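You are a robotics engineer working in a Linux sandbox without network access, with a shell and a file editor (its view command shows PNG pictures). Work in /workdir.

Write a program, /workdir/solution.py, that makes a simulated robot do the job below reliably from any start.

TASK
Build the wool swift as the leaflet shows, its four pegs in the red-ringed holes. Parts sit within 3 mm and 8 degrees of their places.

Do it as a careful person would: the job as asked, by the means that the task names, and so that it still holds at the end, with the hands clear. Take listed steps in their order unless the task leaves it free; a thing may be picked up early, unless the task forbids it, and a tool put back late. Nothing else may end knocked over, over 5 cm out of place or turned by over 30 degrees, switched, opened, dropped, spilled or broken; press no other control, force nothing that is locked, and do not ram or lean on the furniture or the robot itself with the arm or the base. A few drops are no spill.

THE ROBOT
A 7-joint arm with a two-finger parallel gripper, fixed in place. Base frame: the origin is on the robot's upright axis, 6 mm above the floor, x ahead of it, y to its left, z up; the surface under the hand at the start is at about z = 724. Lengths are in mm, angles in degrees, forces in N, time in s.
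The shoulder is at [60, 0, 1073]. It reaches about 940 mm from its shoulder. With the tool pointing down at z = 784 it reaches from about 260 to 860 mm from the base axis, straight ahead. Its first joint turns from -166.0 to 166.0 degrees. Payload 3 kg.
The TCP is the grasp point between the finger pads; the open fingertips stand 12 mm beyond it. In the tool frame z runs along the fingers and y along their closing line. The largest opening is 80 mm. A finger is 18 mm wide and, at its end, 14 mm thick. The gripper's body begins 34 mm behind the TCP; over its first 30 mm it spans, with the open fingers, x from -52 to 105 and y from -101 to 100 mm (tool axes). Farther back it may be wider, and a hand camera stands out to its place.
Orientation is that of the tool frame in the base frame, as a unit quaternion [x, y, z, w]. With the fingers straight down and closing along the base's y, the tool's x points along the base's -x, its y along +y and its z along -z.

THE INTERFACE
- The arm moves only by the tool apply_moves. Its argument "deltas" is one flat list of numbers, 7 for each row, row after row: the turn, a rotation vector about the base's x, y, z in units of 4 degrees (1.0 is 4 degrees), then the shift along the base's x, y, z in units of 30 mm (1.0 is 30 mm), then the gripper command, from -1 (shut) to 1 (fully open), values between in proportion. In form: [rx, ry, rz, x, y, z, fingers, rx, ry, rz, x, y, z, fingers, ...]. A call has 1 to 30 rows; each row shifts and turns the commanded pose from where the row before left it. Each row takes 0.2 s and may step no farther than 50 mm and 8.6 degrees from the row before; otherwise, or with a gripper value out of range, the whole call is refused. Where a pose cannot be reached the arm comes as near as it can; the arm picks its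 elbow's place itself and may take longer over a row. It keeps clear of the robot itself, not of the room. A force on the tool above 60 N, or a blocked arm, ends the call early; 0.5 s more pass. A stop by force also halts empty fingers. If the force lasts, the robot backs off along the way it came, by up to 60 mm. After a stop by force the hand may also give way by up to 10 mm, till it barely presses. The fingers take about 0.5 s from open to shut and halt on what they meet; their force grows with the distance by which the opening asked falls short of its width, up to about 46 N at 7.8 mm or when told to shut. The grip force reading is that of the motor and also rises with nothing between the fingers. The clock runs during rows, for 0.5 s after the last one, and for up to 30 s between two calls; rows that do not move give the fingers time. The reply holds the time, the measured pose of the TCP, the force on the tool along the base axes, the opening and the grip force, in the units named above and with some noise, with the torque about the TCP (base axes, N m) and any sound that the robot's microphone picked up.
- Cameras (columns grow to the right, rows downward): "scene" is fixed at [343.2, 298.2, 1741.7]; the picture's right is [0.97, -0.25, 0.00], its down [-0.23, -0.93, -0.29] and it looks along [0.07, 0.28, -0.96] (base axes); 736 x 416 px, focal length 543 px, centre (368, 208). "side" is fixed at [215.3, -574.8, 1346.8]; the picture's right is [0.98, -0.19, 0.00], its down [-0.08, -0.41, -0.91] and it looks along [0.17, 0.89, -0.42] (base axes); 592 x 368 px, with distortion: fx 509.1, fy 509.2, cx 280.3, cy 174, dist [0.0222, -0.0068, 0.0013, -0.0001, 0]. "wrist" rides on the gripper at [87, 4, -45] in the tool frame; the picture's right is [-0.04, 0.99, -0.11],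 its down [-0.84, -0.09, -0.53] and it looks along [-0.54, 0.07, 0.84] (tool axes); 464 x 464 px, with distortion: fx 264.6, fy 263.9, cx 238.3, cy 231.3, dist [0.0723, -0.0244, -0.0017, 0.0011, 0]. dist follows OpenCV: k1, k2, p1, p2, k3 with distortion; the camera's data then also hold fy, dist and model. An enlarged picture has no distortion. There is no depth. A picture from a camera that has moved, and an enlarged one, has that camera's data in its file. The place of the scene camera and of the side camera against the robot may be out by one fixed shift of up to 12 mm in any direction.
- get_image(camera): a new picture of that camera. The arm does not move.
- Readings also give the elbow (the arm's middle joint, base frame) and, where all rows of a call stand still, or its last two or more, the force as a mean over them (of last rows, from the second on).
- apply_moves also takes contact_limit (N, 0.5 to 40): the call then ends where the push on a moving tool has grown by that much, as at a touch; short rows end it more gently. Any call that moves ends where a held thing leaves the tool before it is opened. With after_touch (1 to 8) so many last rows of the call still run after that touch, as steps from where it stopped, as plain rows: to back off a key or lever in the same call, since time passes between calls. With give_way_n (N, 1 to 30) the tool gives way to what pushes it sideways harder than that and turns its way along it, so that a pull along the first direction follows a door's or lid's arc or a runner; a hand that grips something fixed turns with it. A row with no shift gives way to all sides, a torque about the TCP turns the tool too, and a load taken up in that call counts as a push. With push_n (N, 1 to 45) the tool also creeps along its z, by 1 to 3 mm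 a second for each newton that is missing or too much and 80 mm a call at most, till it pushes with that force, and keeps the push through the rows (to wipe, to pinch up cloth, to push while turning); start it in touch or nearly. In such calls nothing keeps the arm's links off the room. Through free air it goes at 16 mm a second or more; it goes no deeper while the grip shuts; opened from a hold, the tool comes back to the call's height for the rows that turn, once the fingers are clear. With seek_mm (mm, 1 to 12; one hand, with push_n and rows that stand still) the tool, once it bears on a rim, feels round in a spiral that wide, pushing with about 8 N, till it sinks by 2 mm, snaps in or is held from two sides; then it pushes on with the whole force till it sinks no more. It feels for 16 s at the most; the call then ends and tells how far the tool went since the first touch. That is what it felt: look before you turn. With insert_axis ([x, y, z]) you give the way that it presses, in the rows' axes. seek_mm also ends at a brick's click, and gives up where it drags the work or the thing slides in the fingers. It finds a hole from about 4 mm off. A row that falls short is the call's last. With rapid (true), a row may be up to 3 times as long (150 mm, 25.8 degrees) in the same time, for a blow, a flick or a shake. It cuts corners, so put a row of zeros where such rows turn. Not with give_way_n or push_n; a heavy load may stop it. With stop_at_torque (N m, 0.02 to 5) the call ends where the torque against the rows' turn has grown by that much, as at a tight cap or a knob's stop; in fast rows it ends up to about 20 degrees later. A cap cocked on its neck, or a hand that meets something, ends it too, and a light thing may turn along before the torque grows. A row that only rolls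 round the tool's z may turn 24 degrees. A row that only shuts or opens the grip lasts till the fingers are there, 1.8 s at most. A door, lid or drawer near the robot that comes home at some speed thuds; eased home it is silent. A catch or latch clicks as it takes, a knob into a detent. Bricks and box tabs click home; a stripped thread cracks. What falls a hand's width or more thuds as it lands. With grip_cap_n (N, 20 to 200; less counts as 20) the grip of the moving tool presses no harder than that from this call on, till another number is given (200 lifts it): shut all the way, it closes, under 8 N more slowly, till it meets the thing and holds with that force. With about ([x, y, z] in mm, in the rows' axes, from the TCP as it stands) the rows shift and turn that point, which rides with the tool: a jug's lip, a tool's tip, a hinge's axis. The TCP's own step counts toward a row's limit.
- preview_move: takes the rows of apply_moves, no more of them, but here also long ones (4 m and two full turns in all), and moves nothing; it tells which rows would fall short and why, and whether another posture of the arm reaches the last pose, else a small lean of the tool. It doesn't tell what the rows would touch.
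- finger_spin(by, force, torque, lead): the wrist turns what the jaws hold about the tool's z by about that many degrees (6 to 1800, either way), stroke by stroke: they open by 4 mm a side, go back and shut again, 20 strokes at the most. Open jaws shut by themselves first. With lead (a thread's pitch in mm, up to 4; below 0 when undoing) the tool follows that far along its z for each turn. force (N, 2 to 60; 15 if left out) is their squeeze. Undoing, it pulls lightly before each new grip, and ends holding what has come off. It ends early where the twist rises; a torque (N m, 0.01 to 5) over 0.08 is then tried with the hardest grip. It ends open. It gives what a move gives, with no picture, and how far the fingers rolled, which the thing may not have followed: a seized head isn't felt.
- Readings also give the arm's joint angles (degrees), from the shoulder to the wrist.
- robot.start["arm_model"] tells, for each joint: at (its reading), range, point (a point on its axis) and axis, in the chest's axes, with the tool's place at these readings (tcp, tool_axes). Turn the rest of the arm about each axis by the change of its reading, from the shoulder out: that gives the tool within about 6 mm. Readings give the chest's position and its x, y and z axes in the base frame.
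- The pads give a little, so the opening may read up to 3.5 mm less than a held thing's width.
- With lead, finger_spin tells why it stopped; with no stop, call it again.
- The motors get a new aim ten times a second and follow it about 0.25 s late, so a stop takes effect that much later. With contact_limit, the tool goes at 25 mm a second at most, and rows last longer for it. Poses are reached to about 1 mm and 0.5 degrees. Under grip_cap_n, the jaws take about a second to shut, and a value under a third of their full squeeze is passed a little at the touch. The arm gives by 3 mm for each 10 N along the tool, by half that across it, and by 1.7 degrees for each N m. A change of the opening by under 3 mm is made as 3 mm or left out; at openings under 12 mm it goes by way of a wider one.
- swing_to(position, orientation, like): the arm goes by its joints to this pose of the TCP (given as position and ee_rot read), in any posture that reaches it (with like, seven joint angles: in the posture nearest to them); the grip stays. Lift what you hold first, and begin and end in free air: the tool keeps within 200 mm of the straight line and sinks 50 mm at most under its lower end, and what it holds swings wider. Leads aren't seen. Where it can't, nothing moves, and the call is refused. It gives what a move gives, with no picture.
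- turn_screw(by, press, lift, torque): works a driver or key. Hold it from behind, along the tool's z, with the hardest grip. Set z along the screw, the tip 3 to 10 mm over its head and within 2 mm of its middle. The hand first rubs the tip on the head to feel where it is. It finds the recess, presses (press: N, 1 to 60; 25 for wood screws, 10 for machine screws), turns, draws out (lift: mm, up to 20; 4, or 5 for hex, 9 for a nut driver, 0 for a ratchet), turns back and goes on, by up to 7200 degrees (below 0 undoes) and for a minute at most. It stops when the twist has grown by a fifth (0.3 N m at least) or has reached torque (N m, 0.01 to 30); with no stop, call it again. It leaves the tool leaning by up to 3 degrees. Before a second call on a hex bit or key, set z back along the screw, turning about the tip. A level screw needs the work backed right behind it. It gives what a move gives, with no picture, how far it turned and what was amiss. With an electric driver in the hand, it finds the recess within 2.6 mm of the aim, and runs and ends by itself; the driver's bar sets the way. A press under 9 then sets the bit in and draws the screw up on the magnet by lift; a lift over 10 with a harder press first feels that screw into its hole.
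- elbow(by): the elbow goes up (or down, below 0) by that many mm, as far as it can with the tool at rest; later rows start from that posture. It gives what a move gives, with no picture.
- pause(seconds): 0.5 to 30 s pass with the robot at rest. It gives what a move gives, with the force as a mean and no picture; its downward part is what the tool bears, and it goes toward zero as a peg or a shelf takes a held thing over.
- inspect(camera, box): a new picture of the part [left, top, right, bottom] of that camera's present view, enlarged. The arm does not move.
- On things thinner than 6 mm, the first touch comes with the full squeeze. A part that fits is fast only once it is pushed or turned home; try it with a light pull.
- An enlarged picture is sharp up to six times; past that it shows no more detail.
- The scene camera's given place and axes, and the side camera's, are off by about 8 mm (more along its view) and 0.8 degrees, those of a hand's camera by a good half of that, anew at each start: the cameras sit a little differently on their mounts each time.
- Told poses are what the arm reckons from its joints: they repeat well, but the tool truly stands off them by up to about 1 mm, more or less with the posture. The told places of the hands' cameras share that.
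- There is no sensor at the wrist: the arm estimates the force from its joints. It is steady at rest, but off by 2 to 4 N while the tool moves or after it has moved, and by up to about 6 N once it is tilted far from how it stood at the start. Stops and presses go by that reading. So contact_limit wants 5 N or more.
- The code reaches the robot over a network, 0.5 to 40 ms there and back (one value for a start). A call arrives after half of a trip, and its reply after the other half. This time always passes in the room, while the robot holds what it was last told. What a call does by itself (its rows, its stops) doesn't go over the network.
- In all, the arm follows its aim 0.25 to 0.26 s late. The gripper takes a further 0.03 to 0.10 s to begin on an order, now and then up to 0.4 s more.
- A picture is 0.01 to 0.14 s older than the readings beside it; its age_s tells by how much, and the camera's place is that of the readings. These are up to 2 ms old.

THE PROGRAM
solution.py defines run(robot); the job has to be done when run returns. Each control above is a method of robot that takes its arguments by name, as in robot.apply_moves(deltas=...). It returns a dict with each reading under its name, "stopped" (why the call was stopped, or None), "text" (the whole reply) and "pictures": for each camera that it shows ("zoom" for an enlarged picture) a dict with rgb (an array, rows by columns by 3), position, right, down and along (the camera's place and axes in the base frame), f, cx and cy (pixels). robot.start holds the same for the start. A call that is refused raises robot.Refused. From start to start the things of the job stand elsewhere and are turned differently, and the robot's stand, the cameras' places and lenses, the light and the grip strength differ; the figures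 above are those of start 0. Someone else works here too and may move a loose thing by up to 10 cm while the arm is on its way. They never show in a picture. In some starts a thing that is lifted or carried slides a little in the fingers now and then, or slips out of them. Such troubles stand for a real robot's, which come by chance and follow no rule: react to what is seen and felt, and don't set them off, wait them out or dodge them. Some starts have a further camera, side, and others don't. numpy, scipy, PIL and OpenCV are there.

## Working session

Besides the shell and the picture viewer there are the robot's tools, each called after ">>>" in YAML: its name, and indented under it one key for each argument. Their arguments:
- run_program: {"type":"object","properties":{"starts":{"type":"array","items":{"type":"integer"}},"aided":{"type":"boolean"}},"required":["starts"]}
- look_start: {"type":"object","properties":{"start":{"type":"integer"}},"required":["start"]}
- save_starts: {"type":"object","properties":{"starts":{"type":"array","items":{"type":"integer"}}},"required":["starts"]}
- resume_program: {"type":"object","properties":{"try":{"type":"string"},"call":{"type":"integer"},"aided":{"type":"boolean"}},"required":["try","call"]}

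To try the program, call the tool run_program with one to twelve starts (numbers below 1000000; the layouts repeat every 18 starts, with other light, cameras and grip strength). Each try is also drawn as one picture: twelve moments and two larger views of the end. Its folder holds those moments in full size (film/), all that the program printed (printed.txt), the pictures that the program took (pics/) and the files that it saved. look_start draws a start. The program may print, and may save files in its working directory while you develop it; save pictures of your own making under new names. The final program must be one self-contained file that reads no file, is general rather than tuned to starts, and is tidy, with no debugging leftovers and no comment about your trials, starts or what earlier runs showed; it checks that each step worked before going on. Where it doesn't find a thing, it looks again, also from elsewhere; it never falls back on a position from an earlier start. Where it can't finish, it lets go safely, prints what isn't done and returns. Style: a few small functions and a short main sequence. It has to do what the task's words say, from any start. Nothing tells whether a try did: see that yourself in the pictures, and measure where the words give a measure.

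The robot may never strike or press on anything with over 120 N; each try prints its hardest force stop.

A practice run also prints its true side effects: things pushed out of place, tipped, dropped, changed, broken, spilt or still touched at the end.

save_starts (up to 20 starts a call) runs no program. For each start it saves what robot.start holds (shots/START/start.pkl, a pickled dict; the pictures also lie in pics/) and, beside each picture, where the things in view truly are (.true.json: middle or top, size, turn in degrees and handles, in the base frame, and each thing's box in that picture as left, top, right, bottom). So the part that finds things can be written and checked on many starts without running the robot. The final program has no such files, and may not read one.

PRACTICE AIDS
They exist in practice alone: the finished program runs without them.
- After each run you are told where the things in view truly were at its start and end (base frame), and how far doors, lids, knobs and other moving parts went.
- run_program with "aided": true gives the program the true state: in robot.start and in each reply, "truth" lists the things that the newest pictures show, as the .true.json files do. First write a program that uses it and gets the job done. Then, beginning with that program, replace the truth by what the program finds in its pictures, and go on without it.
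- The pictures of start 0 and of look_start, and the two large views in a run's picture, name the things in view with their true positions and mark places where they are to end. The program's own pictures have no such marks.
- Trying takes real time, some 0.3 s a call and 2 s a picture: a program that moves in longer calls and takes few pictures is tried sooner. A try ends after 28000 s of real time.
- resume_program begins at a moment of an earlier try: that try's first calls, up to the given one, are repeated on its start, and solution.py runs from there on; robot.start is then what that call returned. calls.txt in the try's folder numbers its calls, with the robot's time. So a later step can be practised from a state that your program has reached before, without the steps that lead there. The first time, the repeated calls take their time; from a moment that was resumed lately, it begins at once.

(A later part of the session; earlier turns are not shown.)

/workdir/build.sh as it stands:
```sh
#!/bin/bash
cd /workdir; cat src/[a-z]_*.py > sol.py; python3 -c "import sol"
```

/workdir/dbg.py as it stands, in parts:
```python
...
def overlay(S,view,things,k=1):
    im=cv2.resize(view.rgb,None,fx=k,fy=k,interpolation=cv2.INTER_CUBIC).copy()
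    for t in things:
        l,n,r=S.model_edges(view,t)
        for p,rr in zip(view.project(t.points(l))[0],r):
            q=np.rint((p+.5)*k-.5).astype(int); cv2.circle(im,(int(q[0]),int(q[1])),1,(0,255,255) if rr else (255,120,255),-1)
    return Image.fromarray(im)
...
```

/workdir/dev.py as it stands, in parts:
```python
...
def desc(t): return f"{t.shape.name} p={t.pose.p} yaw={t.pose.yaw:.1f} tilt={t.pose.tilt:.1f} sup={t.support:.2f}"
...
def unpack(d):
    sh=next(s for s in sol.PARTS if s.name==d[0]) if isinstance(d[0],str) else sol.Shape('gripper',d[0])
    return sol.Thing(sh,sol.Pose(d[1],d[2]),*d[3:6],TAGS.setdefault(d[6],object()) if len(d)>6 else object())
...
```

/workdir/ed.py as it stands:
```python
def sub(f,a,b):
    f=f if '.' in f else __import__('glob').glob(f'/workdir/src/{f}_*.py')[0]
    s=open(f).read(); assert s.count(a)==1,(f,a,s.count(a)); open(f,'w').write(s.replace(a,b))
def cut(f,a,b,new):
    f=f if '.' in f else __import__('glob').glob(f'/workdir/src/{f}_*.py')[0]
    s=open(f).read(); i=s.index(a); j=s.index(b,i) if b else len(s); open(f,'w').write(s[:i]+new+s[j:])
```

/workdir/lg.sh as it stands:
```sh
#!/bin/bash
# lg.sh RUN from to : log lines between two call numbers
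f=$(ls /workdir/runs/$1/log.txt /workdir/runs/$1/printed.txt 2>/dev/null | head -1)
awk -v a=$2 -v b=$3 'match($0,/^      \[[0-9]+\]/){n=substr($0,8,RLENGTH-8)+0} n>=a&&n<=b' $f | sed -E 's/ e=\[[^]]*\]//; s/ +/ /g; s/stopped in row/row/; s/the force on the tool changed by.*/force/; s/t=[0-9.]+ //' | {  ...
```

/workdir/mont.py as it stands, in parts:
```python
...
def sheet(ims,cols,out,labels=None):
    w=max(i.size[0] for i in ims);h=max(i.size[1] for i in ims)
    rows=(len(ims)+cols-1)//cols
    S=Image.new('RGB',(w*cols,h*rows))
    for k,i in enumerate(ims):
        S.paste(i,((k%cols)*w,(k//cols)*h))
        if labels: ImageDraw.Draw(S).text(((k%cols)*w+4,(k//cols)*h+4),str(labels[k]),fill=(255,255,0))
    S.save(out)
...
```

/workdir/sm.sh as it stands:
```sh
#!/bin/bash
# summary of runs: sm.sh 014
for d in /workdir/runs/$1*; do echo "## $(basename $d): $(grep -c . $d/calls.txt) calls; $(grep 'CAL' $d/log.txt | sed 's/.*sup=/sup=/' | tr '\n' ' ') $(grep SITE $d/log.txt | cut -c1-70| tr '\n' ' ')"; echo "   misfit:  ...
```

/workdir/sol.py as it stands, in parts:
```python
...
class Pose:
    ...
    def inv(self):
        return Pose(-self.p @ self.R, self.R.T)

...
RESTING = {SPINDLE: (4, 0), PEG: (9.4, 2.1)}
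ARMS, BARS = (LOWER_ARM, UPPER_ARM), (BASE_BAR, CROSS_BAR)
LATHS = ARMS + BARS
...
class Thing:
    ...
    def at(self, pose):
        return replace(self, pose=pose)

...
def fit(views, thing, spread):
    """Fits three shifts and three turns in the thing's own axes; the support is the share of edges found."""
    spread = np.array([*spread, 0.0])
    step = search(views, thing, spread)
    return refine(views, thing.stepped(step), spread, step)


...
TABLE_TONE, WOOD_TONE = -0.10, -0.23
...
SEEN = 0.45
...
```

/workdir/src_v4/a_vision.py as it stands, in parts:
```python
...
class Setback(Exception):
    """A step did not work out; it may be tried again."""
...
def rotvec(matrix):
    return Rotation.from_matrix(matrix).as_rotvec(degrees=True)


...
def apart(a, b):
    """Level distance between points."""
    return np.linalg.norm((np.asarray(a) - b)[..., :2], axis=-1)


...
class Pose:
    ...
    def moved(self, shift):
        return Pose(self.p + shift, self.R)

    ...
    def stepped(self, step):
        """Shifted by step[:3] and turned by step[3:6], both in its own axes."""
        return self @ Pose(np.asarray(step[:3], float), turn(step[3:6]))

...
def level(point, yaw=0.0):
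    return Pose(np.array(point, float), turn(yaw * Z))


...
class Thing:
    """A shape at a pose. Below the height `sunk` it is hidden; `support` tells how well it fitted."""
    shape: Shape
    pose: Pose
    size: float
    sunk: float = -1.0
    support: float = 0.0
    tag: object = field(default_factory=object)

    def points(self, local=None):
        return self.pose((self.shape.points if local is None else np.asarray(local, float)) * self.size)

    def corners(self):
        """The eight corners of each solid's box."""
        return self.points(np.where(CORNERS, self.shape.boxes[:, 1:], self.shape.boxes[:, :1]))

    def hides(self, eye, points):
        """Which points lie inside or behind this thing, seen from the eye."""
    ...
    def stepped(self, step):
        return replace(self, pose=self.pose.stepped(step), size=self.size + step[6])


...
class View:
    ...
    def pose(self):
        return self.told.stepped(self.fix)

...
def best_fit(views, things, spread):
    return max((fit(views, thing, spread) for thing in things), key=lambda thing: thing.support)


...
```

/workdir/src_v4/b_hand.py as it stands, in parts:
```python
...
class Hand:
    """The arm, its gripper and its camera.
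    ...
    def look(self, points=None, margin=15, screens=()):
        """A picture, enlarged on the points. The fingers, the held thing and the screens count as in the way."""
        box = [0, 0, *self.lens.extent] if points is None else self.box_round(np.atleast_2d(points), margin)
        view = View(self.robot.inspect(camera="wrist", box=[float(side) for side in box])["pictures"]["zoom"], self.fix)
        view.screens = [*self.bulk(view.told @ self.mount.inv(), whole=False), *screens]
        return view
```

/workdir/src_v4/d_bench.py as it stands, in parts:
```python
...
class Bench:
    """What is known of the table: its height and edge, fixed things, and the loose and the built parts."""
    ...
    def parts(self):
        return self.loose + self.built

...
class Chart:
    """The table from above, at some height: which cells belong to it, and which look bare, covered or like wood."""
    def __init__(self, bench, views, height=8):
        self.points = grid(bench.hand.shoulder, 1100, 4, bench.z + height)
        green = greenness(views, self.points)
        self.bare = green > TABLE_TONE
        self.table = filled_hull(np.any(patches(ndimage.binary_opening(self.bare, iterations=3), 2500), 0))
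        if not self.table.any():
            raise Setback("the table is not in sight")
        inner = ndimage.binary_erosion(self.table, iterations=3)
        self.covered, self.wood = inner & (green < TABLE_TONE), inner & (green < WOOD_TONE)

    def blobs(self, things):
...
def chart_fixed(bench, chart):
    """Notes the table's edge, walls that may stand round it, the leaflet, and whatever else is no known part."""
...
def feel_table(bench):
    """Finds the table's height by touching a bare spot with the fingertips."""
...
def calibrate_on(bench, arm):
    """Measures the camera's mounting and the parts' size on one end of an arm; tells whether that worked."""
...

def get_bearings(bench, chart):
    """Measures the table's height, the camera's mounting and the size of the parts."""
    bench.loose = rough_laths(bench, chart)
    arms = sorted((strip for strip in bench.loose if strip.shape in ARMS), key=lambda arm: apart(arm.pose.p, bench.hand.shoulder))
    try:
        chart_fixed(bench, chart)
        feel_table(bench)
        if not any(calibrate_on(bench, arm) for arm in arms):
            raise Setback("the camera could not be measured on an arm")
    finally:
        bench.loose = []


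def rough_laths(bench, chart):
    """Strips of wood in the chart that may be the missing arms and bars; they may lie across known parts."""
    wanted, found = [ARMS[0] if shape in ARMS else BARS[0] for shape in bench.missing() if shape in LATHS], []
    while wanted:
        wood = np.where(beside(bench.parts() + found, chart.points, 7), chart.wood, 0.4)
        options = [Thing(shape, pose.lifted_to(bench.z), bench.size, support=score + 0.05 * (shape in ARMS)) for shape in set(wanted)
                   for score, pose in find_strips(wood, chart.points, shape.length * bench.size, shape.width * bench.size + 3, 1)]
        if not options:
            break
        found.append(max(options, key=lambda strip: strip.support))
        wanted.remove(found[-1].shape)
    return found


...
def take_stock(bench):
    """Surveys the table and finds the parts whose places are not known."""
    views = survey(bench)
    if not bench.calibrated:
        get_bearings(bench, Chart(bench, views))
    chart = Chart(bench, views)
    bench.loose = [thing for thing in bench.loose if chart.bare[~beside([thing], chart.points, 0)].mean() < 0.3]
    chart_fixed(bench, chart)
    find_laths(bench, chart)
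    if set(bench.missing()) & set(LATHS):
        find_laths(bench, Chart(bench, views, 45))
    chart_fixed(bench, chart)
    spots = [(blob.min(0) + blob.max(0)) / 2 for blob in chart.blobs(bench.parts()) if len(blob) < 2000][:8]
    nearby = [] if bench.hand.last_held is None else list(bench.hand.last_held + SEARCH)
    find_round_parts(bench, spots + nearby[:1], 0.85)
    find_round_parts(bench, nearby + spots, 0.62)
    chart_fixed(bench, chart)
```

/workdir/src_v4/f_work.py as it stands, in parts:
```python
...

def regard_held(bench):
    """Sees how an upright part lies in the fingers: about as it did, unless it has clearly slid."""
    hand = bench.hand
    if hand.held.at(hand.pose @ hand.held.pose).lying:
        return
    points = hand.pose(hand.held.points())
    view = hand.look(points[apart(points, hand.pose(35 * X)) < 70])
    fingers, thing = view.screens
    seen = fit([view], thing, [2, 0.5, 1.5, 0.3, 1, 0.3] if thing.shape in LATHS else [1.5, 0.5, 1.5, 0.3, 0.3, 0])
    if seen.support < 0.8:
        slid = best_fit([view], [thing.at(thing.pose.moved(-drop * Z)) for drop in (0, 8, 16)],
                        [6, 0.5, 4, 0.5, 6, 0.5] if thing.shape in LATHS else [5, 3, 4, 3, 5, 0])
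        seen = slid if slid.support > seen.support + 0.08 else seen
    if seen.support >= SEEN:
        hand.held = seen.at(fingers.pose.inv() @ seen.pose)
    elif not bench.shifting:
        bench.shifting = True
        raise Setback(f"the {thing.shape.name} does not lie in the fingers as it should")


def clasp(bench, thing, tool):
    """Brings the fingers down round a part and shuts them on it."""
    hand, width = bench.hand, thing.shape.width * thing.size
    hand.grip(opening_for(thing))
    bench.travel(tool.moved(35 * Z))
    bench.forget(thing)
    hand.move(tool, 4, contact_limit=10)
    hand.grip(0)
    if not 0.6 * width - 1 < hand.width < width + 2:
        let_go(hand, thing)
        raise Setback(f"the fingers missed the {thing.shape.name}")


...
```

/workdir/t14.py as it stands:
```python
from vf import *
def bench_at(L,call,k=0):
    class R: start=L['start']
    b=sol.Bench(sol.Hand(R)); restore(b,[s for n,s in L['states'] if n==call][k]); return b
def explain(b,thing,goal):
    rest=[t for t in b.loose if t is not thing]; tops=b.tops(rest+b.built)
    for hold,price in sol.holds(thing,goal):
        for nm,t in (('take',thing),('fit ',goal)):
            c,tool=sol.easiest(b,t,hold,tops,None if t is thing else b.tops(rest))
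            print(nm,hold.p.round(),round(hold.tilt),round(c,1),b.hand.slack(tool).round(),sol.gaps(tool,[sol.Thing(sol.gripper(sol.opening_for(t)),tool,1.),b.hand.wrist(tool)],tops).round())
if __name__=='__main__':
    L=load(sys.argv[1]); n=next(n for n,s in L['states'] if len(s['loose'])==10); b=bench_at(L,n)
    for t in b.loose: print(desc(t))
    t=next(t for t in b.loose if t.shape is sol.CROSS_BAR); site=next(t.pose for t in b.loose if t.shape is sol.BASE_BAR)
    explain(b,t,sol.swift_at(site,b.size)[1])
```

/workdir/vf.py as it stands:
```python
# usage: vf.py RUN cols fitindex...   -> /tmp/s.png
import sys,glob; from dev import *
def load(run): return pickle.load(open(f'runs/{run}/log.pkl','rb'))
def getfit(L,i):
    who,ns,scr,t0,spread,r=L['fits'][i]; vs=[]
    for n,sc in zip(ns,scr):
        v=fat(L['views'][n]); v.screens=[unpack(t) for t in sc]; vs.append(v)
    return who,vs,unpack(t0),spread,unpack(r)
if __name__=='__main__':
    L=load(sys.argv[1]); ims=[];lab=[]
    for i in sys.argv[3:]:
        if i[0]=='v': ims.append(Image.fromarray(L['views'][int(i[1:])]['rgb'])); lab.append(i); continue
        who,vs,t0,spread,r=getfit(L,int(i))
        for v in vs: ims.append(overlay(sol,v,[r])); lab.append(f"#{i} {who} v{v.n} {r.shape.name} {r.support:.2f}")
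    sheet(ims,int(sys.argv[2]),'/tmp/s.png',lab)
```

```bash
cd /workdir && ./sm.sh 025 && ./lg.sh 025_start106 0 50 | grep -v 'apply' | head -30
```

```text
## 025_start100: 321 calls; sup=0.97 size 1.0158 fix [-5.59  2.03  1.21 -0.18  0.47 -0.81]  SITE [259.9 520.1 734.8] 59.99999999999999 3.089613940918056 33.303456 
   misfit: 0.38 0.65 0.37 0.48 0.78 0.64 0.29 0.49 0.42 
   1 END built 10 cpu 41.180092236
## 025_start101: 378 calls; sup=0.99 size 1.0247 fix [-4.53  1.08  1.2   0.79 -0.04 -0.37]  SITE [360.1 400.1 726.4] 89.99999999999999 3.0166049683915275 63.19623 
   misfit: 0.41 0.5 0.69 0.9 0.69 0.56 0.57 0.69 0.66 
   1 Setback with the cross bar: the cross bar does not lie in the fingers as it should
   1 Setback with the cross bar: the cross bar is not where it was
   1 END built 10 cpu 45.193378804
## 025_start102: 301 calls; sup=0.93 size 0.9318 fix [ 2.65 -2.75  6.61  0.13 -0.17  0.07]  SITE [379.54 497.72 732.93] 27.4685865994182 2.586545813219101 36.3811 
   misfit: 0.25 0.44 0.45 1.1 0.75 0.35 0.18 0.25 0.66 
   1 END built 10 cpu 35.876531783
## 025_start103: 336 calls; sup=0.99 size 1.0532 fix [ 0.76 -0.74  1.17 -0.04 -0.21  0.02]  SITE [379.9 400.  731. ] 0.0 2.901758129703196 54.565494537353516 
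   misfit: 0.48 0.51 0.63 0.83 0.6 0.6 0.38 0.49 0.54 
   1 END built 10 cpu 41.026139316
## 025_start104: 330 calls; sup=0.97 size 1.0094 fix [-2.59  0.17  7.73  0.48  0.32 -0.09]  SITE [120.  579.9 739.9] 50.00000000000001 3.766478609290414 9.0838739 
   misfit: 1.18 0.69 0.63 0.79 0.6 0.3 0.4 0.44 0.18 
   1 END built 10 cpu 31.71240447
## 025_start105: 335 calls; sup=0.99 size 0.9673 fix [-3.19  1.92  4.82  0.34 -0.   -0.19]  SITE [259.9 580.1 724.9] 70.0 3.1638599707843795 23.711285829544067 
   misfit: 0.56 0.62 0.67 1.19 0.31 0.63 0.65 0.09 0.35 
   1 END built 10 cpu 33.998557295
## 025_start106: 365 calls; sup=0.98 size 1.0191 fix [-2.46  5.    8.77  0.09 -0.28 -0.31]  SITE [479.9 439.8 737.8] 50.00000000000001 3.029940560442151 13.307411 
   misfit: 0.41 0.41 0.29 0.88 1.36 0.45 0.76 0.39 0.55 
   1 Setback with the base bar: the camera could not be measured on an arm
   1 END built 10 cpu 51.161858592
## 025_start107: 336 calls; sup=0.96 size 1.0538 fix [-3.5   4.15  5.04 -0.46  0.12 -0.52]  SITE [503.02 307.94 735.65] 106.71768643737137 3.218362123748065 36.23 
   misfit: 0.53 0.39 0.47 0.57 0.57 0.75 0.57 0.53 0.71 
   1 Setback with the upper arm: the upper arm slipped out of the fingers
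   1 END built 10 cpu 38.372360338
## 025_start108: 295 calls; sup=0.94 size 0.9836 fix [-3.82  3.89  9.56  0.38 -0.2  -0.08]  SITE [377.19 530.1  724.11] 121.4263397609659 2.6539672390980407 32.43 
   misfit: 0.87 0.16 1.22 0.16 0.32 0.19 0.61 0.33 0.24 
   1 END built 10 cpu 33.955713379
## 025_start109: 307 calls; sup=0.96 size 0.9838 fix [ 2.07 -1.74  2.01  0.3  -0.31 -0.36]  SITE [351.91 507.4  728.98] 128.07561571032514 2.8885058281987406 35.9 
   misfit: 0.42 0.54 0.58 0.27 0.6 0.65 0.74 0.34 0.7 
   1 END built 10 cpu 38.348730724
## 025_start110: 308 calls; sup=0.91 size 0.9421 fix [-1.79  3.75 -6.85 -0.14 -0.01 -0.01]  SITE [433.49 507.59 728.44] 94.1253257823819 2.5788176449030376 27.039 
   misfit: 0.76 0.36 0.43 0.51 0.89 0.72 0.32 0.48 0.7 
   1 END built 10 cpu 35.216703724
## 025_start111: 318 calls; sup=0.97 size 0.9935 fix [-1.45 -0.16 -4.51  0.29 -0.12 -0.17]  SITE [434.73 384.93 723.13] 161.1478805532835 4.606281131556121 46.526 
   misfit: 1.25 0.97 0.7 1.08 0.33 0.6 0.56 0.65 0.99 
   1 END built 10 cpu 37.86162962
== call 0: step 0 base bar
 [7] swing {'position': [432.3, 363.0, 1197.7], 'orientation': [-0.37500768773639875, 0.9270190040843777, -0.0010000205006303964, 0.002000041001260793], 'like': [44.28345066611484, 0, 0, 110, 0, 70, 0
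 [12] swing {'position': [-32.3, 512.2, 1198.3], 'orientation': [0.7659195826655085, -0.6429324956317519, 0.0009998950165346064, 0.001999790033069213], 'like': [100.20050778826113, 0, 0, 110, 0, 70, 0
 fit#0 calibrate_on [25] lower arm p=[676.95 669.94 742.47] yaw=123.5 tilsup=0.21 d=[-2.78 20.2 14.47] [ 0. 0. -1.47]
 fit#1 calibrate_on [25] upper arm p=[677.55 667.44 743.72] yaw=123.5 tilsup=0.18 d=[-5.17 21.14 15.72] [ 0. 0. -1.47]
 fit#2 calibrate_on [27] lower arm p=[828.14 831.66 715.9 ] yaw=132.4 tilsup=0.18 d=[ 2.44 2.87 -12.1 ] [ 0. 0. -0.14]
 fit#3 calibrate_on [27] upper arm p=[820.35 828.51 716.7 ] yaw=130.9 tilsup=0.17 d=[ 5.37 10.74 -11.3 ] [ 0. 0. -1.56]
Setback with the base bar: the camera could not be measured on an arm
== call 27: step 0 base bar
 [32] swing {'position': [567.9, 110.3, 1207.3], 'orientation': [-0.10900441476819898, 0.9940402594457779, 0.0010000405024605413, -0.0010000405024605413], 'like': [12.271797277832265, 0, 0, 110, 0, 70
 [35] swing {'position': [252.0, 483.5, 1208.8], 'orientation': [-0.5590752006720758, 0.8291115230002698, -0.0030004035814243783, 0.0], 'like': [68.33964738021314, 0, 0, 110, 0, 70, 0.3555679559246414
 fit#4 calibrate_on [49] lower arm p=[340.1 613.78 754.19] yaw=51.6 tilsup=0.99 d=[-15.76 -3.04 16.29] [0. 0. 1.57]
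 fit#5 calibrate_on [49] upper arm p=[340.12 613.79 754.01] yaw=51.6 tilsup=0.88 d=[-15.74 -3.05 16.11] [0. 0. 1.56]
```

```bash
cd /workdir && cat > t24.py <<'E'
from t14 import *
L=load('025_start106'); b=bench_at(L,0)
ns=[n for n in L['views'] if n<16]; print(ns, sorted(L['views'])[:14])
ims=[];lab=[]
for grp in (ns,[n for n in L['views'] if 27<n<41]):
    vs=[fat(L['views'][n]) for n in grp]
    ch=sol.Chart(b,vs)
    im=np.zeros(ch.bare.shape+(3,),np.uint8); im[ch.table]=(60,60,60); im[ch.bare]=(0,160,0); im[ch.covered]=(0,0,255); im[ch.wood]=(255,200,100)
    for t in sol.rough_laths(b,ch):
        print(desc(t))
        px=((t.points()[:,:2]-ch.points[0,0,:2])/4).astype(np.int32); cv2.polylines(im,[cv2.convexHull(px)],True,(255,0,0),1)
    ims+=[Image.fromarray(im[::-1][:400,150:]).resize((600,600),Image.NEAREST)]; lab+=['chart']
    ims+=[Image.fromarray(v.rgb).resize((600,600)) for v in vs[:5]]; lab+=[str(v.n) for v in vs[:5]]
sheet(ims,4,'/tmp/s.png',lab)
E
python3 t24.py
```

```text
[3, 5, 8, 10, 13] [3, 5, 8, 10, 13, 25, 27, 30, 33, 36, 38, 49, 51, 53]
base bar p=[579.9 295.8 728. ] yaw=47.5 tilt=0.0 sup=0.84
lower arm p=[691.9 683.8 728. ] yaw=125.0 tilt=0.0 sup=0.73
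lower arm p=[831.9 831.8 728. ] yaw=132.5 tilt=0.0 sup=0.71
base bar p=[535.9 503.8 728. ] yaw=47.5 tilt=0.0 sup=0.66
lower arm p=[563.9 279.8 728. ] yaw=47.5 tilt=0.0 sup=0.77
lower arm p=[507.9 475.8 728. ] yaw=47.5 tilt=0.0 sup=0.73
base bar p=[859.9 631.8 728. ] yaw=50.0 tilt=0.0 sup=0.58
base bar p=[811.9 843.8 728. ] yaw=132.5 tilt=0.0 sup=0.64
```

View /tmp/s.png

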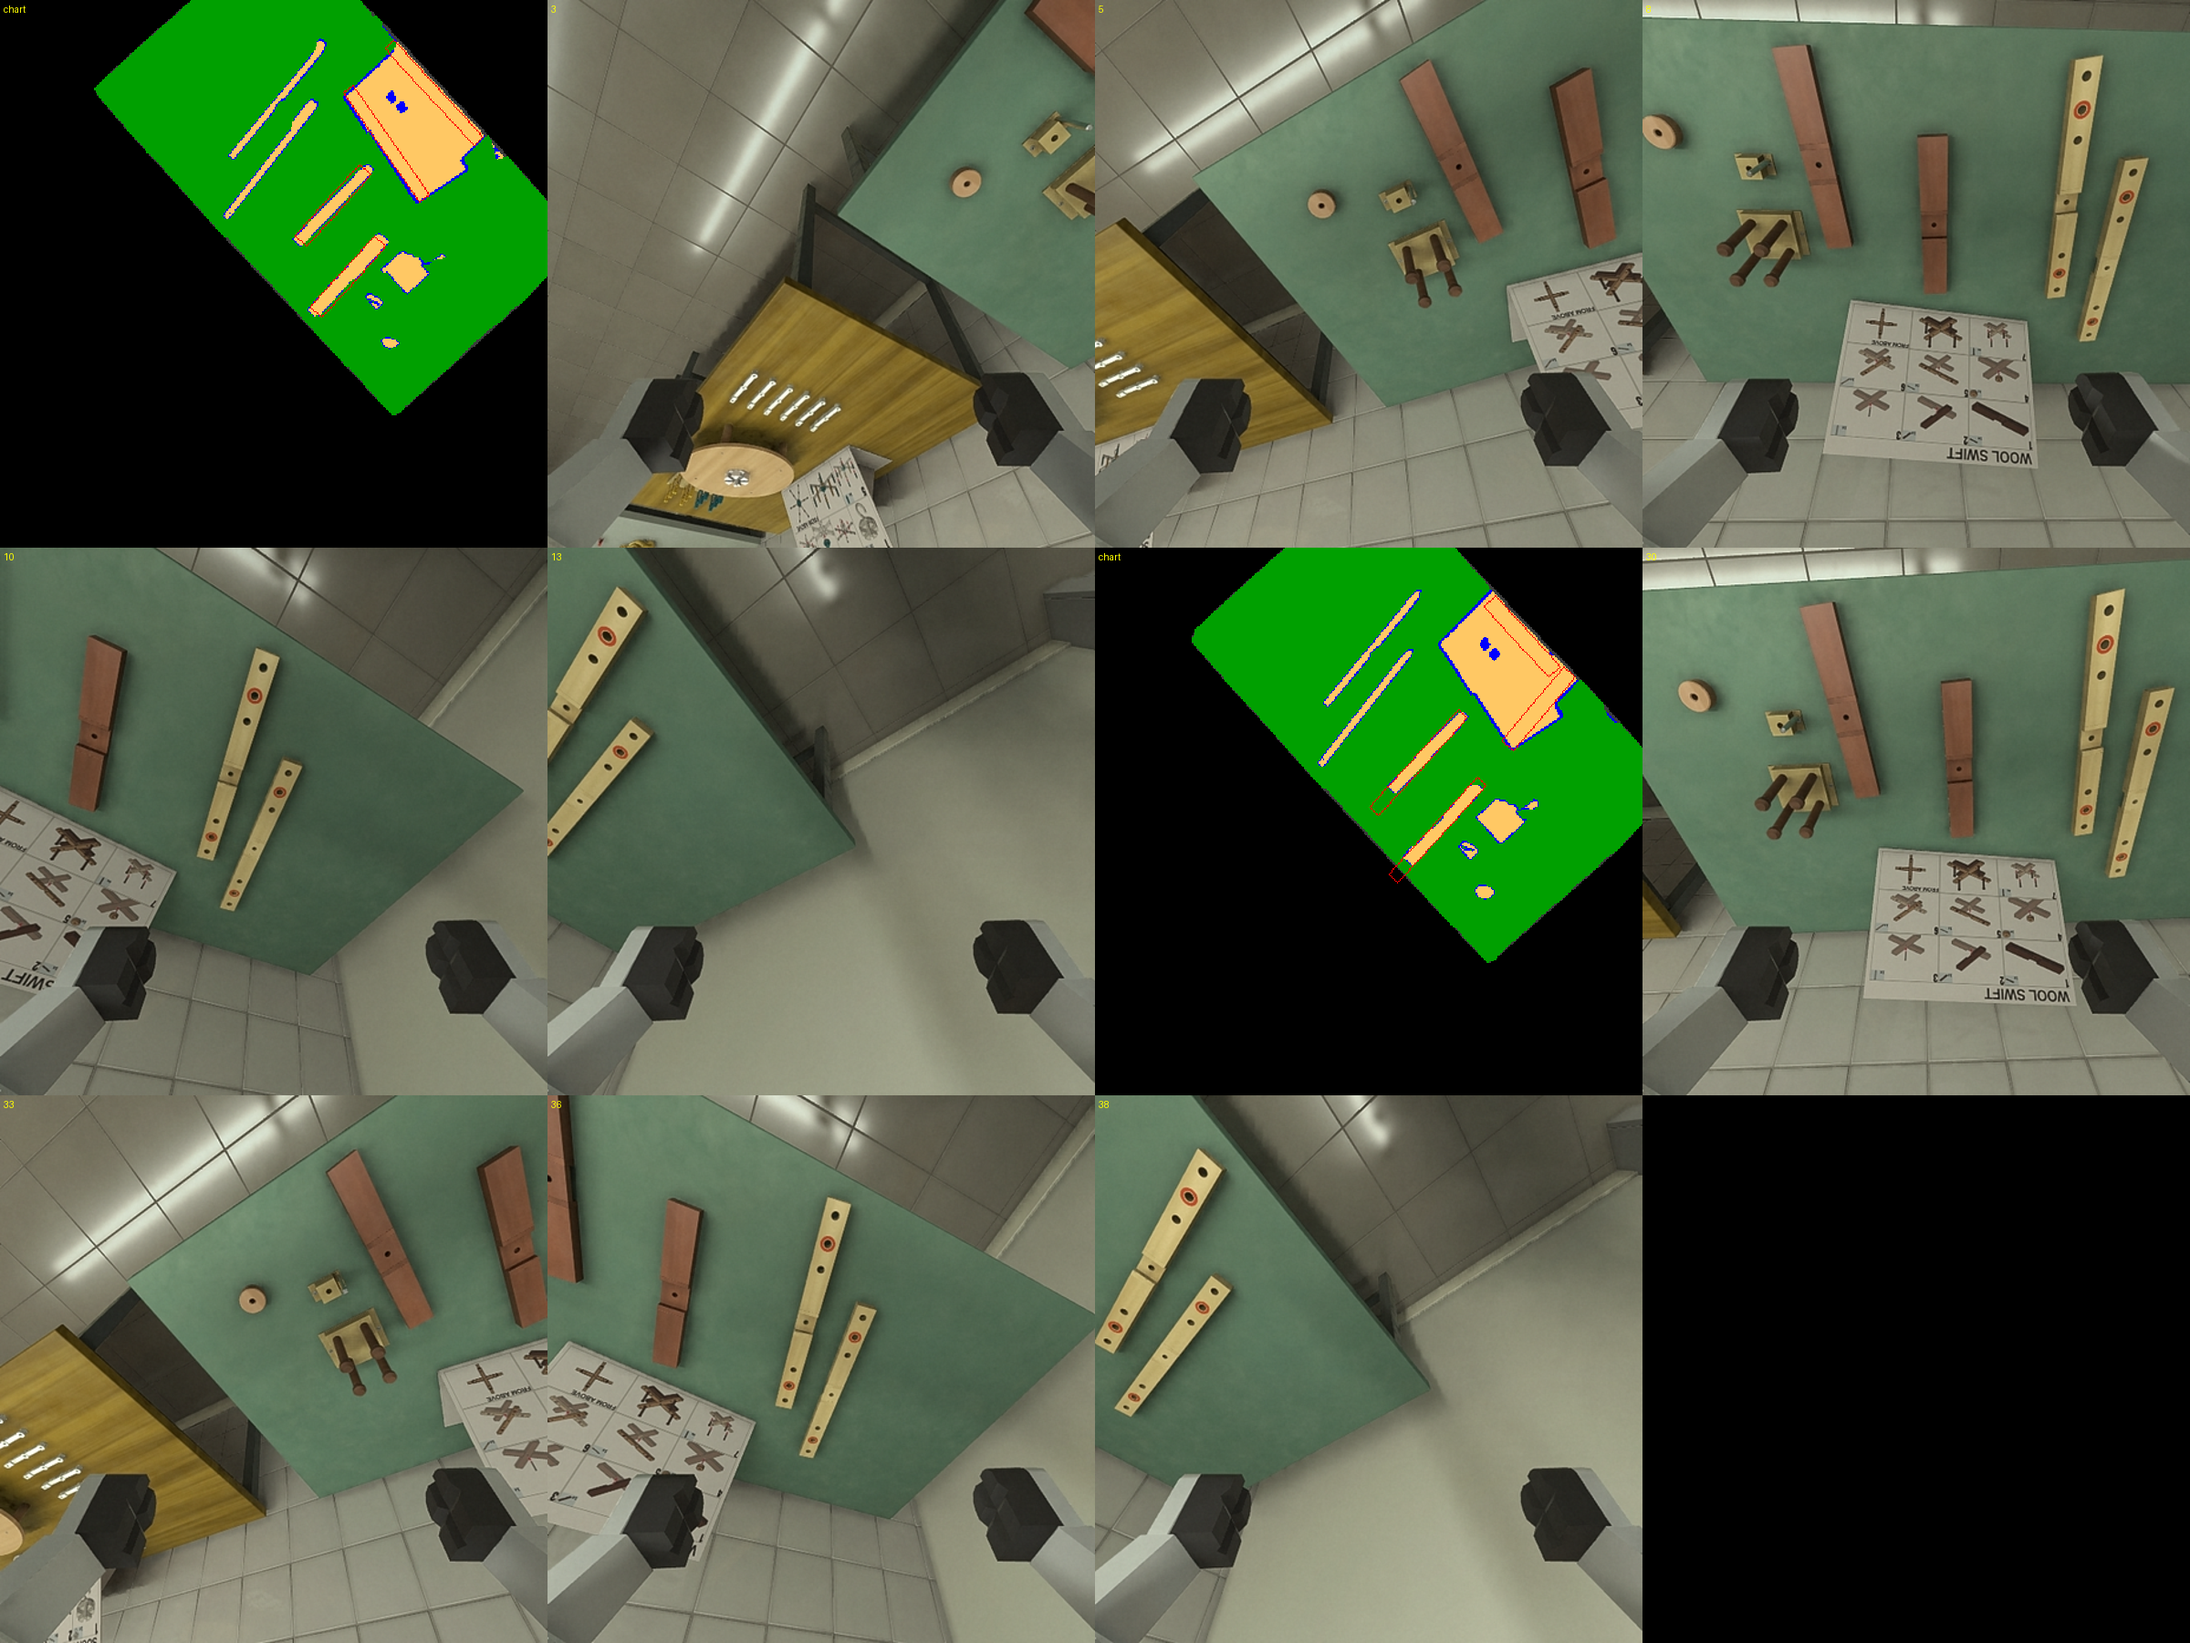

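```bash
cd /workdir && cat > t25.py <<'E'
from vf import *
import glob
out=[]
for d in sorted(glob.glob('runs/0*/log.pkl')):
    r=d.split('/')[1]
    if r<'014': continue
    try: L=load(r)
    except Exception as e: continue
    if not L['states'] or L['states'][0][0]!=0: continue
    st=next((s for n,s in L['states'] if len(s['loose'])==10),None)
    if st is None: continue
    ns=sorted(L['views']); vs=[]
    for n in ns:
        v=L['views'][n]
        if v['position'][2]<1200: break
        vs.append(v)
    start={k:v for k,v in L['start'].items() if k!='pictures'}; start['pictures']={'wrist':L['start']['pictures']['wrist']}
    out.append((r,start,vs,st))
pickle.dump(out,open('/tmp/surveys.pkl','wb')); print(len(out),[len(o[2]) for o in out])
E
python3 t25.py; ls -la /tmp/surveys.pkl
```

```text
62 [4, 4, 4, 5, 4, 5, 4, 4, 4, 5, 4, 5, 4, 5, 4, 5, 5, 4, 5, 4, 4, 4, 5, 5, 5, 4, 4, 5, 4, 4, 4, 5, 4, 4, 4, 5, 4, 5, 4, 4, 5, 5, 5, 5, 4, 4, 5, 4, 4, 4, 4, 4, 4, 4, 5, 5, 5, 5, 4, 4, 4, 5]
-rw-r--r-- 1 agent agent 224325818 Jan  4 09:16 /tmp/surveys.pkl
```

```bash
cd /workdir && python3 - <<'E'
from ed import *
sub('d','''        self.covered, self.wood = inner & (green < TABLE_TONE), inner & (green < WOOD_TONE)
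''','''        self.covered = inner & (green < TABLE_TONE)
        too_broad = ndimage.binary_opening(self.covered, np.ones((3, 3)), iterations=12)
        self.wood = inner & (green < WOOD_TONE) & ~too_broad
''')
E
./build.sh && cat > t26.py <<'E'
from vf import *
S=pickle.load(open('/tmp/surveys.pkl','rb'))
bad=[0,0]
for r,start,vs,st in S:
    class R: pass
    R.start=start
    b=sol.Bench(sol.Hand(R)); views=[fat(v,np.zeros(6)) for v in vs]; true=[unpack(t) for t in st['loose'] if unpack(t).shape in sol.LATHS]
    line=f"{r:14s} z={st['z']:.0f} fix={st['_hand'][0][:3].round()}"
    for k,z in enumerate((728,st['z'])):
        b.z=z; ch=sol.Chart(b,views); s=''; ok=0
        for t in sol.rough_laths(b,ch):
            n=min(true,key=lambda u:sol.apart(u.pose.p,t.pose.p)); d=sol.apart(n.pose.p,t.pose.p)
            good=(n.shape in sol.ARMS)==(t.shape in sol.ARMS) and d<30; ok+=good
            s+=f" {'A' if t.shape in sol.ARMS else 'B'}{t.support:.2f}/{d:2.0f}{' ' if good else '!'}"
        bad[k]+=ok<4
        line+=' |'+s
    print(line)
print(bad)
E
python3 t26.py
```

```text
Still running in the background as job /tmp/bash_jobs.1000/69fd3fced355 (pid 5096).
```

```bash
cat /tmp/bash_jobs.1000/69fd3fced355/stdout | grep -E '!|^\[' ; cat /tmp/bash_jobs.1000/69fd3fced355/stdout | head -8
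```

```text
025_start106   z=738 fix=[-2.  5.  9.] | B0.84/ 6  A0.71/ 7! A0.57/ 7  | B0.93/ 8  B0.85/ 7  A0.76/ 5  A0.68/ 4 
[np.int64(1), np.int64(0)]
014_start5     z=736 fix=[ 1.  2. 10.] | A1.00/ 9  B0.92/ 7  B0.77/ 8  A0.67/ 6  | A1.00/ 6  B0.98/ 3  B0.87/ 3  A0.83/ 1 
017_start13    z=732 fix=[-6.  4.  6.] | B0.98/ 6  B0.91/11  A0.89/18  A0.76/13  | B0.97/11  B0.95/ 9  A0.91/14  A0.81/13 
019_start13    z=731 fix=[-6.  3.  6.] | B0.98/11  B0.91/11  A0.89/18  A0.75/13  | B0.97/11  B0.95/ 9  A0.92/14  A0.80/13 
019_start17    z=736 fix=[ 3. -4.  3.] | B0.98/ 9  B0.91/10  A0.91/ 6  A0.88/ 1  | B0.98/ 8  B0.94/10  A0.91/ 2  A0.91/ 1 
019_start18    z=726 fix=[ 3. -1. 10.] | A1.01/ 3  A1.00/ 1  B0.84/ 3  B0.79/ 3  | A1.00/ 3  A0.98/ 1  B0.83/ 3  B0.79/ 3 
019_start19    z=729 fix=[-2.  0. -9.] | A1.04/ 3  B0.98/ 2  A0.97/ 3  B0.94/ 4  | A1.03/ 3  B0.98/ 2  A0.96/ 3  B0.93/ 4 
019_start20    z=728 fix=[-3. -0. -0.] | A0.97/ 8  B0.97/ 6  B0.94/ 6  A0.88/ 2  | A0.97/ 8  B0.97/ 6  B0.94/ 6  A0.88/ 2 
019_start22    z=723 fix=[ 2.  0. -2.] | A1.05/ 2  A1.03/ 1  B1.00/ 3  B0.95/ 4  | A1.05/ 2  A1.05/ 9  B1.00/ 4  B0.97/ 4 
```

```bash
cd /workdir && python3 - <<'E'
from ed import *
cut('d','def get_bearings(','def rough_laths(','''def sketch(bench, views):
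    """Notes roughly where the laths and the other things are."""
    chart, bench.loose = Chart(bench, views), []
    bench.loose = rough_laths(bench, chart)
    chart_fixed(bench, chart)


def get_bearings(bench, views):
    """Measures the table's height, the camera's mounting and the size of the parts."""
    try:
        sketch(bench, views)
        feel_table(bench)
        sketch(bench, views)
        strips = sorted(bench.loose, key=lambda strip: apart(strip.pose.p, bench.hand.shoulder))
        if not any(calibrate_on(bench, strip) for strip in strips if strip.shape in ARMS):
            raise Setback("the camera could not be measured on an arm")
    finally:
        bench.loose = []


''')
sub('d','get_bearings(bench, Chart(bench, views))','get_bearings(bench, views)')
E
./build.sh && cat > t27.py <<'E'
from vf import *
H=pickle.load(open('/tmp/held.pkl','rb'))
H=[h for h in H if h[4][0]=='spindle']
pickle.dump(H,open('/tmp/held_sp.pkl','wb')); print(len(H))
E
python3 t27.py; cat > t28.py <<'E'
from vf import *
H=pickle.load(open('/tmp/held_sp.pkl','rb'))
want=[a.split(':') for a in sys.argv[2:]]
ims=[];lab=[]
for r,n in want:
    h=next(h for h in H if h[0]==r and h[1]==int(n))
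    v=fat(h[2]); v.screens=[unpack(t) for t in h[3]]
    ims.append(overlay(sol,v,[unpack(h[5])])); lab.append(f'{r}:{n} {h[5][5]:.2f}')
sheet(ims,int(sys.argv[1]),'/tmp/s.png',lab)
E
python3 t28.py 3 019_start34:276 024_start14:174 024_start16:132 024_start25:138 024_start25:146 025_start111:109
```

```text
111
```

View /tmp/s.png

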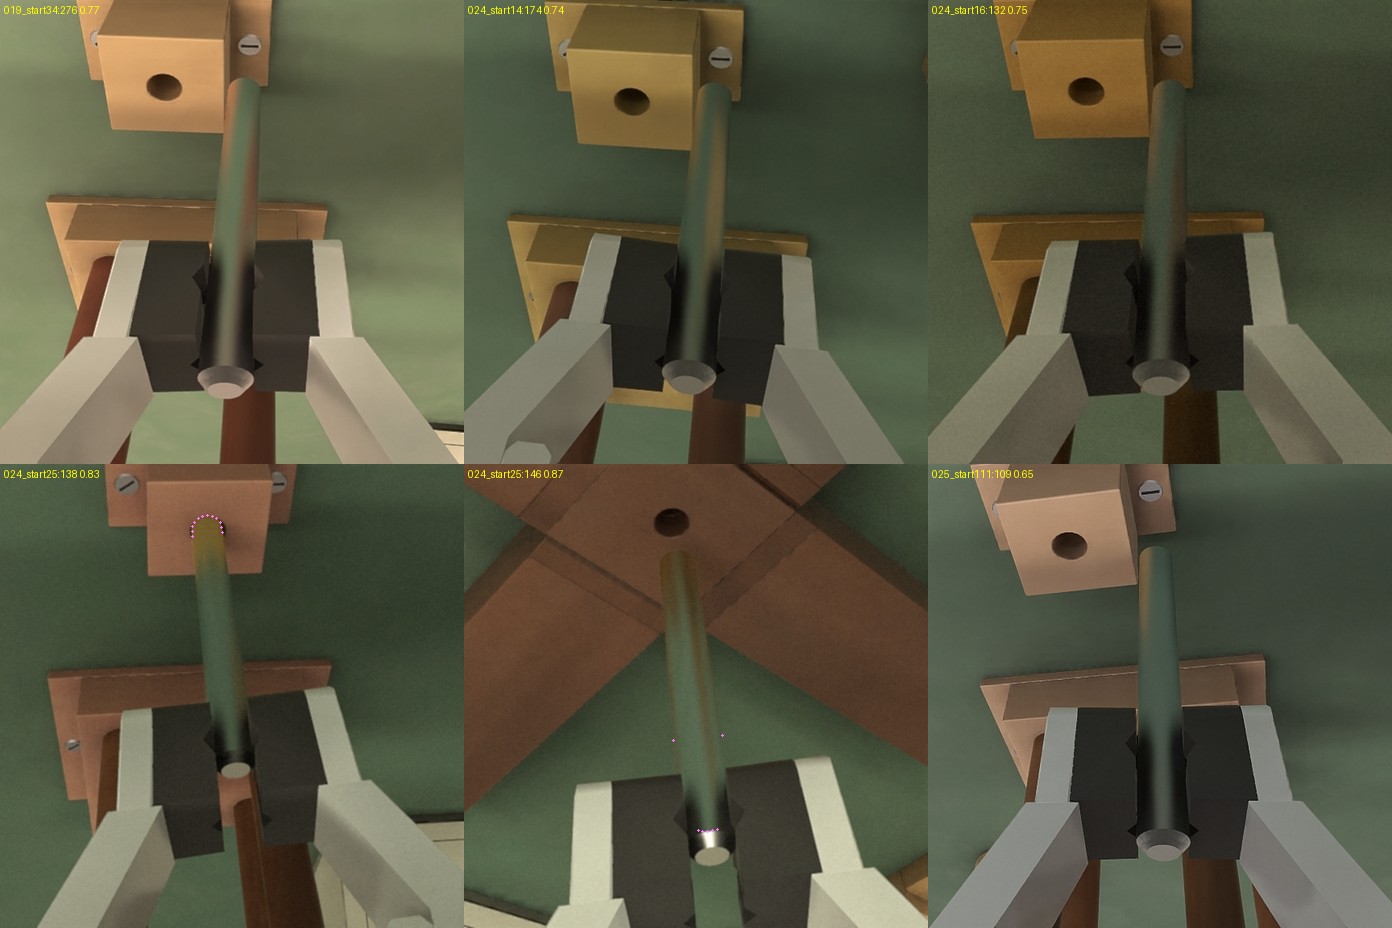

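```bash
cd /workdir && python3 - <<'E'
from ed import *
sub('a','''    """A shape at a pose. Below the height `sunk` it is hidden; `support` tells how well it fitted."""
''','''    """A shape at a pose, hidden below the height `sunk`. Fits turn it about `pivot` and rate it by `support`."""
''')
sub('a','''    tag: object = field(default_factory=object)
''','''    tag: object = field(default_factory=object)
    pivot: Pose = level([0, 0, 0])
''')
sub('a','''        return replace(self, pose=self.pose.stepped(step), size=self.size + step[6])
''','''        return replace(self, pose=(self.pose @ self.pivot).stepped(step) @ self.pivot.inv(), size=self.size + step[6])
''')
cut('f','def regard_held(','def clasp(','''def fit_held(view):
    """Fits the held part: it lies about as it did, unless it has clearly slid down or swung between the pads."""
    fingers, thing = view.screens
    is_lath = thing.shape in LATHS
    seen = fit([view], thing, [2, 0.5, 1.5, 0.3, 1, 0.3] if is_lath else [1.5, 0.5, 1.5, 0.3, 0.3, 0])
    if seen.support >= 0.8:
        return seen
    poses = [thing.pose.moved(-drop * Z) for drop in (0, 8, 16)]
    guesses = [replace(thing, pose=pose, pivot=level(pose.inv()(fingers.pose.p))) for pose in poses]
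    slid = best_fit([view], guesses, [0.5 if thing.shape in RESTING else 6, 0.5, 4, 0.5 if is_lath else 1.5, 5, 0.5 * is_lath])
    return slid if slid.support > seen.support + 0.08 else seen


def regard_held(bench):
    """Sees how an upright part lies in the fingers."""
    hand = bench.hand
    if hand.held.at(hand.pose @ hand.held.pose).lying:
        return
    points = hand.pose(hand.held.points())
    view = hand.look(points[apart(points, hand.pose(35 * X)) < 70])
    seen = fit_held(view)
    if seen.support >= SEEN:
        hand.held = hand.held.at(view.screens[0].pose.inv() @ seen.pose)
    elif not bench.shifting:
        bench.shifting = True
        raise Setback(f"the {seen.shape.name} does not lie in the fingers as it should")


''')
E
./build.sh; python3 --version; cat > t29.py <<'E'
from vf import *
H=pickle.load(open(sys.argv[1],'rb'))
for h in H:
    v=fat(h[2]); t0=unpack(h[4]); v.screens=[unpack(h[3][0]),t0]; old=unpack(h[5]); tool=v.screens[0].pose
    if t0.shape.name in sys.argv[2:]: continue
    new=sol.fit_held(v)
    def d(res):
        ch=(tool.inv()@res.pose)@(tool.inv()@t0.pose).inv(); return ch.p.round(1),sol.rotvec(ch.R).round(1)
    a,b=d(old),d(new)
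    if max(np.abs(np.r_[a[0],b[0]]))>2 or max(np.abs(np.r_[a[1],b[1]]))>1.3 or new.support<.55: print(h[0],h[1],t0.shape.name,'slant' if tool.tilt>35 else '',f'{old.support:.2f}',*a,f'| {new.support:.2f}',*b,flush=True)
E
python3 t29.py /tmp/held_sp.pkl
```

```text
Python 3.13.15
019_start34 276 spindle  0.77 [-4.  -1.   1.8] [-0.4  3.2  0. ] | 0.67 [-0.2 -0.2  2.3] [ 0.8 -1.2  0. ]
021_start24 202 spindle slant 0.78 [-7.6  0.7  9.6] [-0.6  2.   0.7] | 0.76 [-4.1  0.5  7.2] [-0.8 -2.   0.8]
021_start24 209 spindle slant 0.89 [ 7.9 -0.7 -7.8] [ 0.1 -3.3 -0.1] | 0.58 [-1.3 -0.1 -1.4] [ 0.4  4.6 -0.6]
023_start0 172 spindle slant 0.88 [-0.8 -0.4  2.4] [-1.7  0.9  1.6] | 0.87 [ 1.7 -0.2  1.7] [-1.5 -2.6  1.5]
023_start1 164 spindle  0.88 [ 0.3 -0.1  2.2] [-0.1 -2.1  0. ] | 0.87 [ 0.1 -0.1  4.7] [ 0.  -3.7  0. ]
023_start5 198 spindle slant 0.94 [-0.4 -0.   1.4] [-0.8  2.4  0.8] | 0.94 [ 0.1 -0.1  0.1] [-0.8  2.4  0.8]
024_start12 191 spindle  0.81 [ 0.2 -0.4  2.7] [-0.1 -0.  -0. ] | 0.81 [ 0.2 -0.4  2.7] [-0.1 -0.  -0. ]
024_start12 197 spindle  0.93 [-0.3 -0.1  0.1] [-0. -2. -0.] | 0.93 [-0. -0. -0.] [ 0.  -2.2 -0. ]
024_start14 174 spindle  0.74 [-4.  -0.1  2.1] [0.3 2.2 0. ] | 0.74 [-0.6 -0.2  5.4] [ 0.4 -3.8 -0. ]
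024_start16 132 spindle  0.75 [-6.2 -0.9  5.6] [-0.4  2.3  0. ] | 0.61 [ 0.2  0.1 -0.2] [-0.  0. -0.]
024_start25 138 spindle  0.83 [-1.7 -0.3 15. ] [-0.3 -1.5 -0. ] | 0.87 [-1.1 -0.2 16.9] [-0.2 -3.9  0. ]
024_start25 146 spindle  0.87 [ 6.5  0.  -0.7] [ 0.1 -4.8  0. ] | 0.65 [ 0.1 -0.1 -0. ] [-0. -0. -0.]
024_start25 171 spindle  0.85 [-3.2  0.8  5.3] [ 1.   2.1 -0. ] | 0.75 [ 0.5  0.  -0.2] [ 0.  0. -0.]
```

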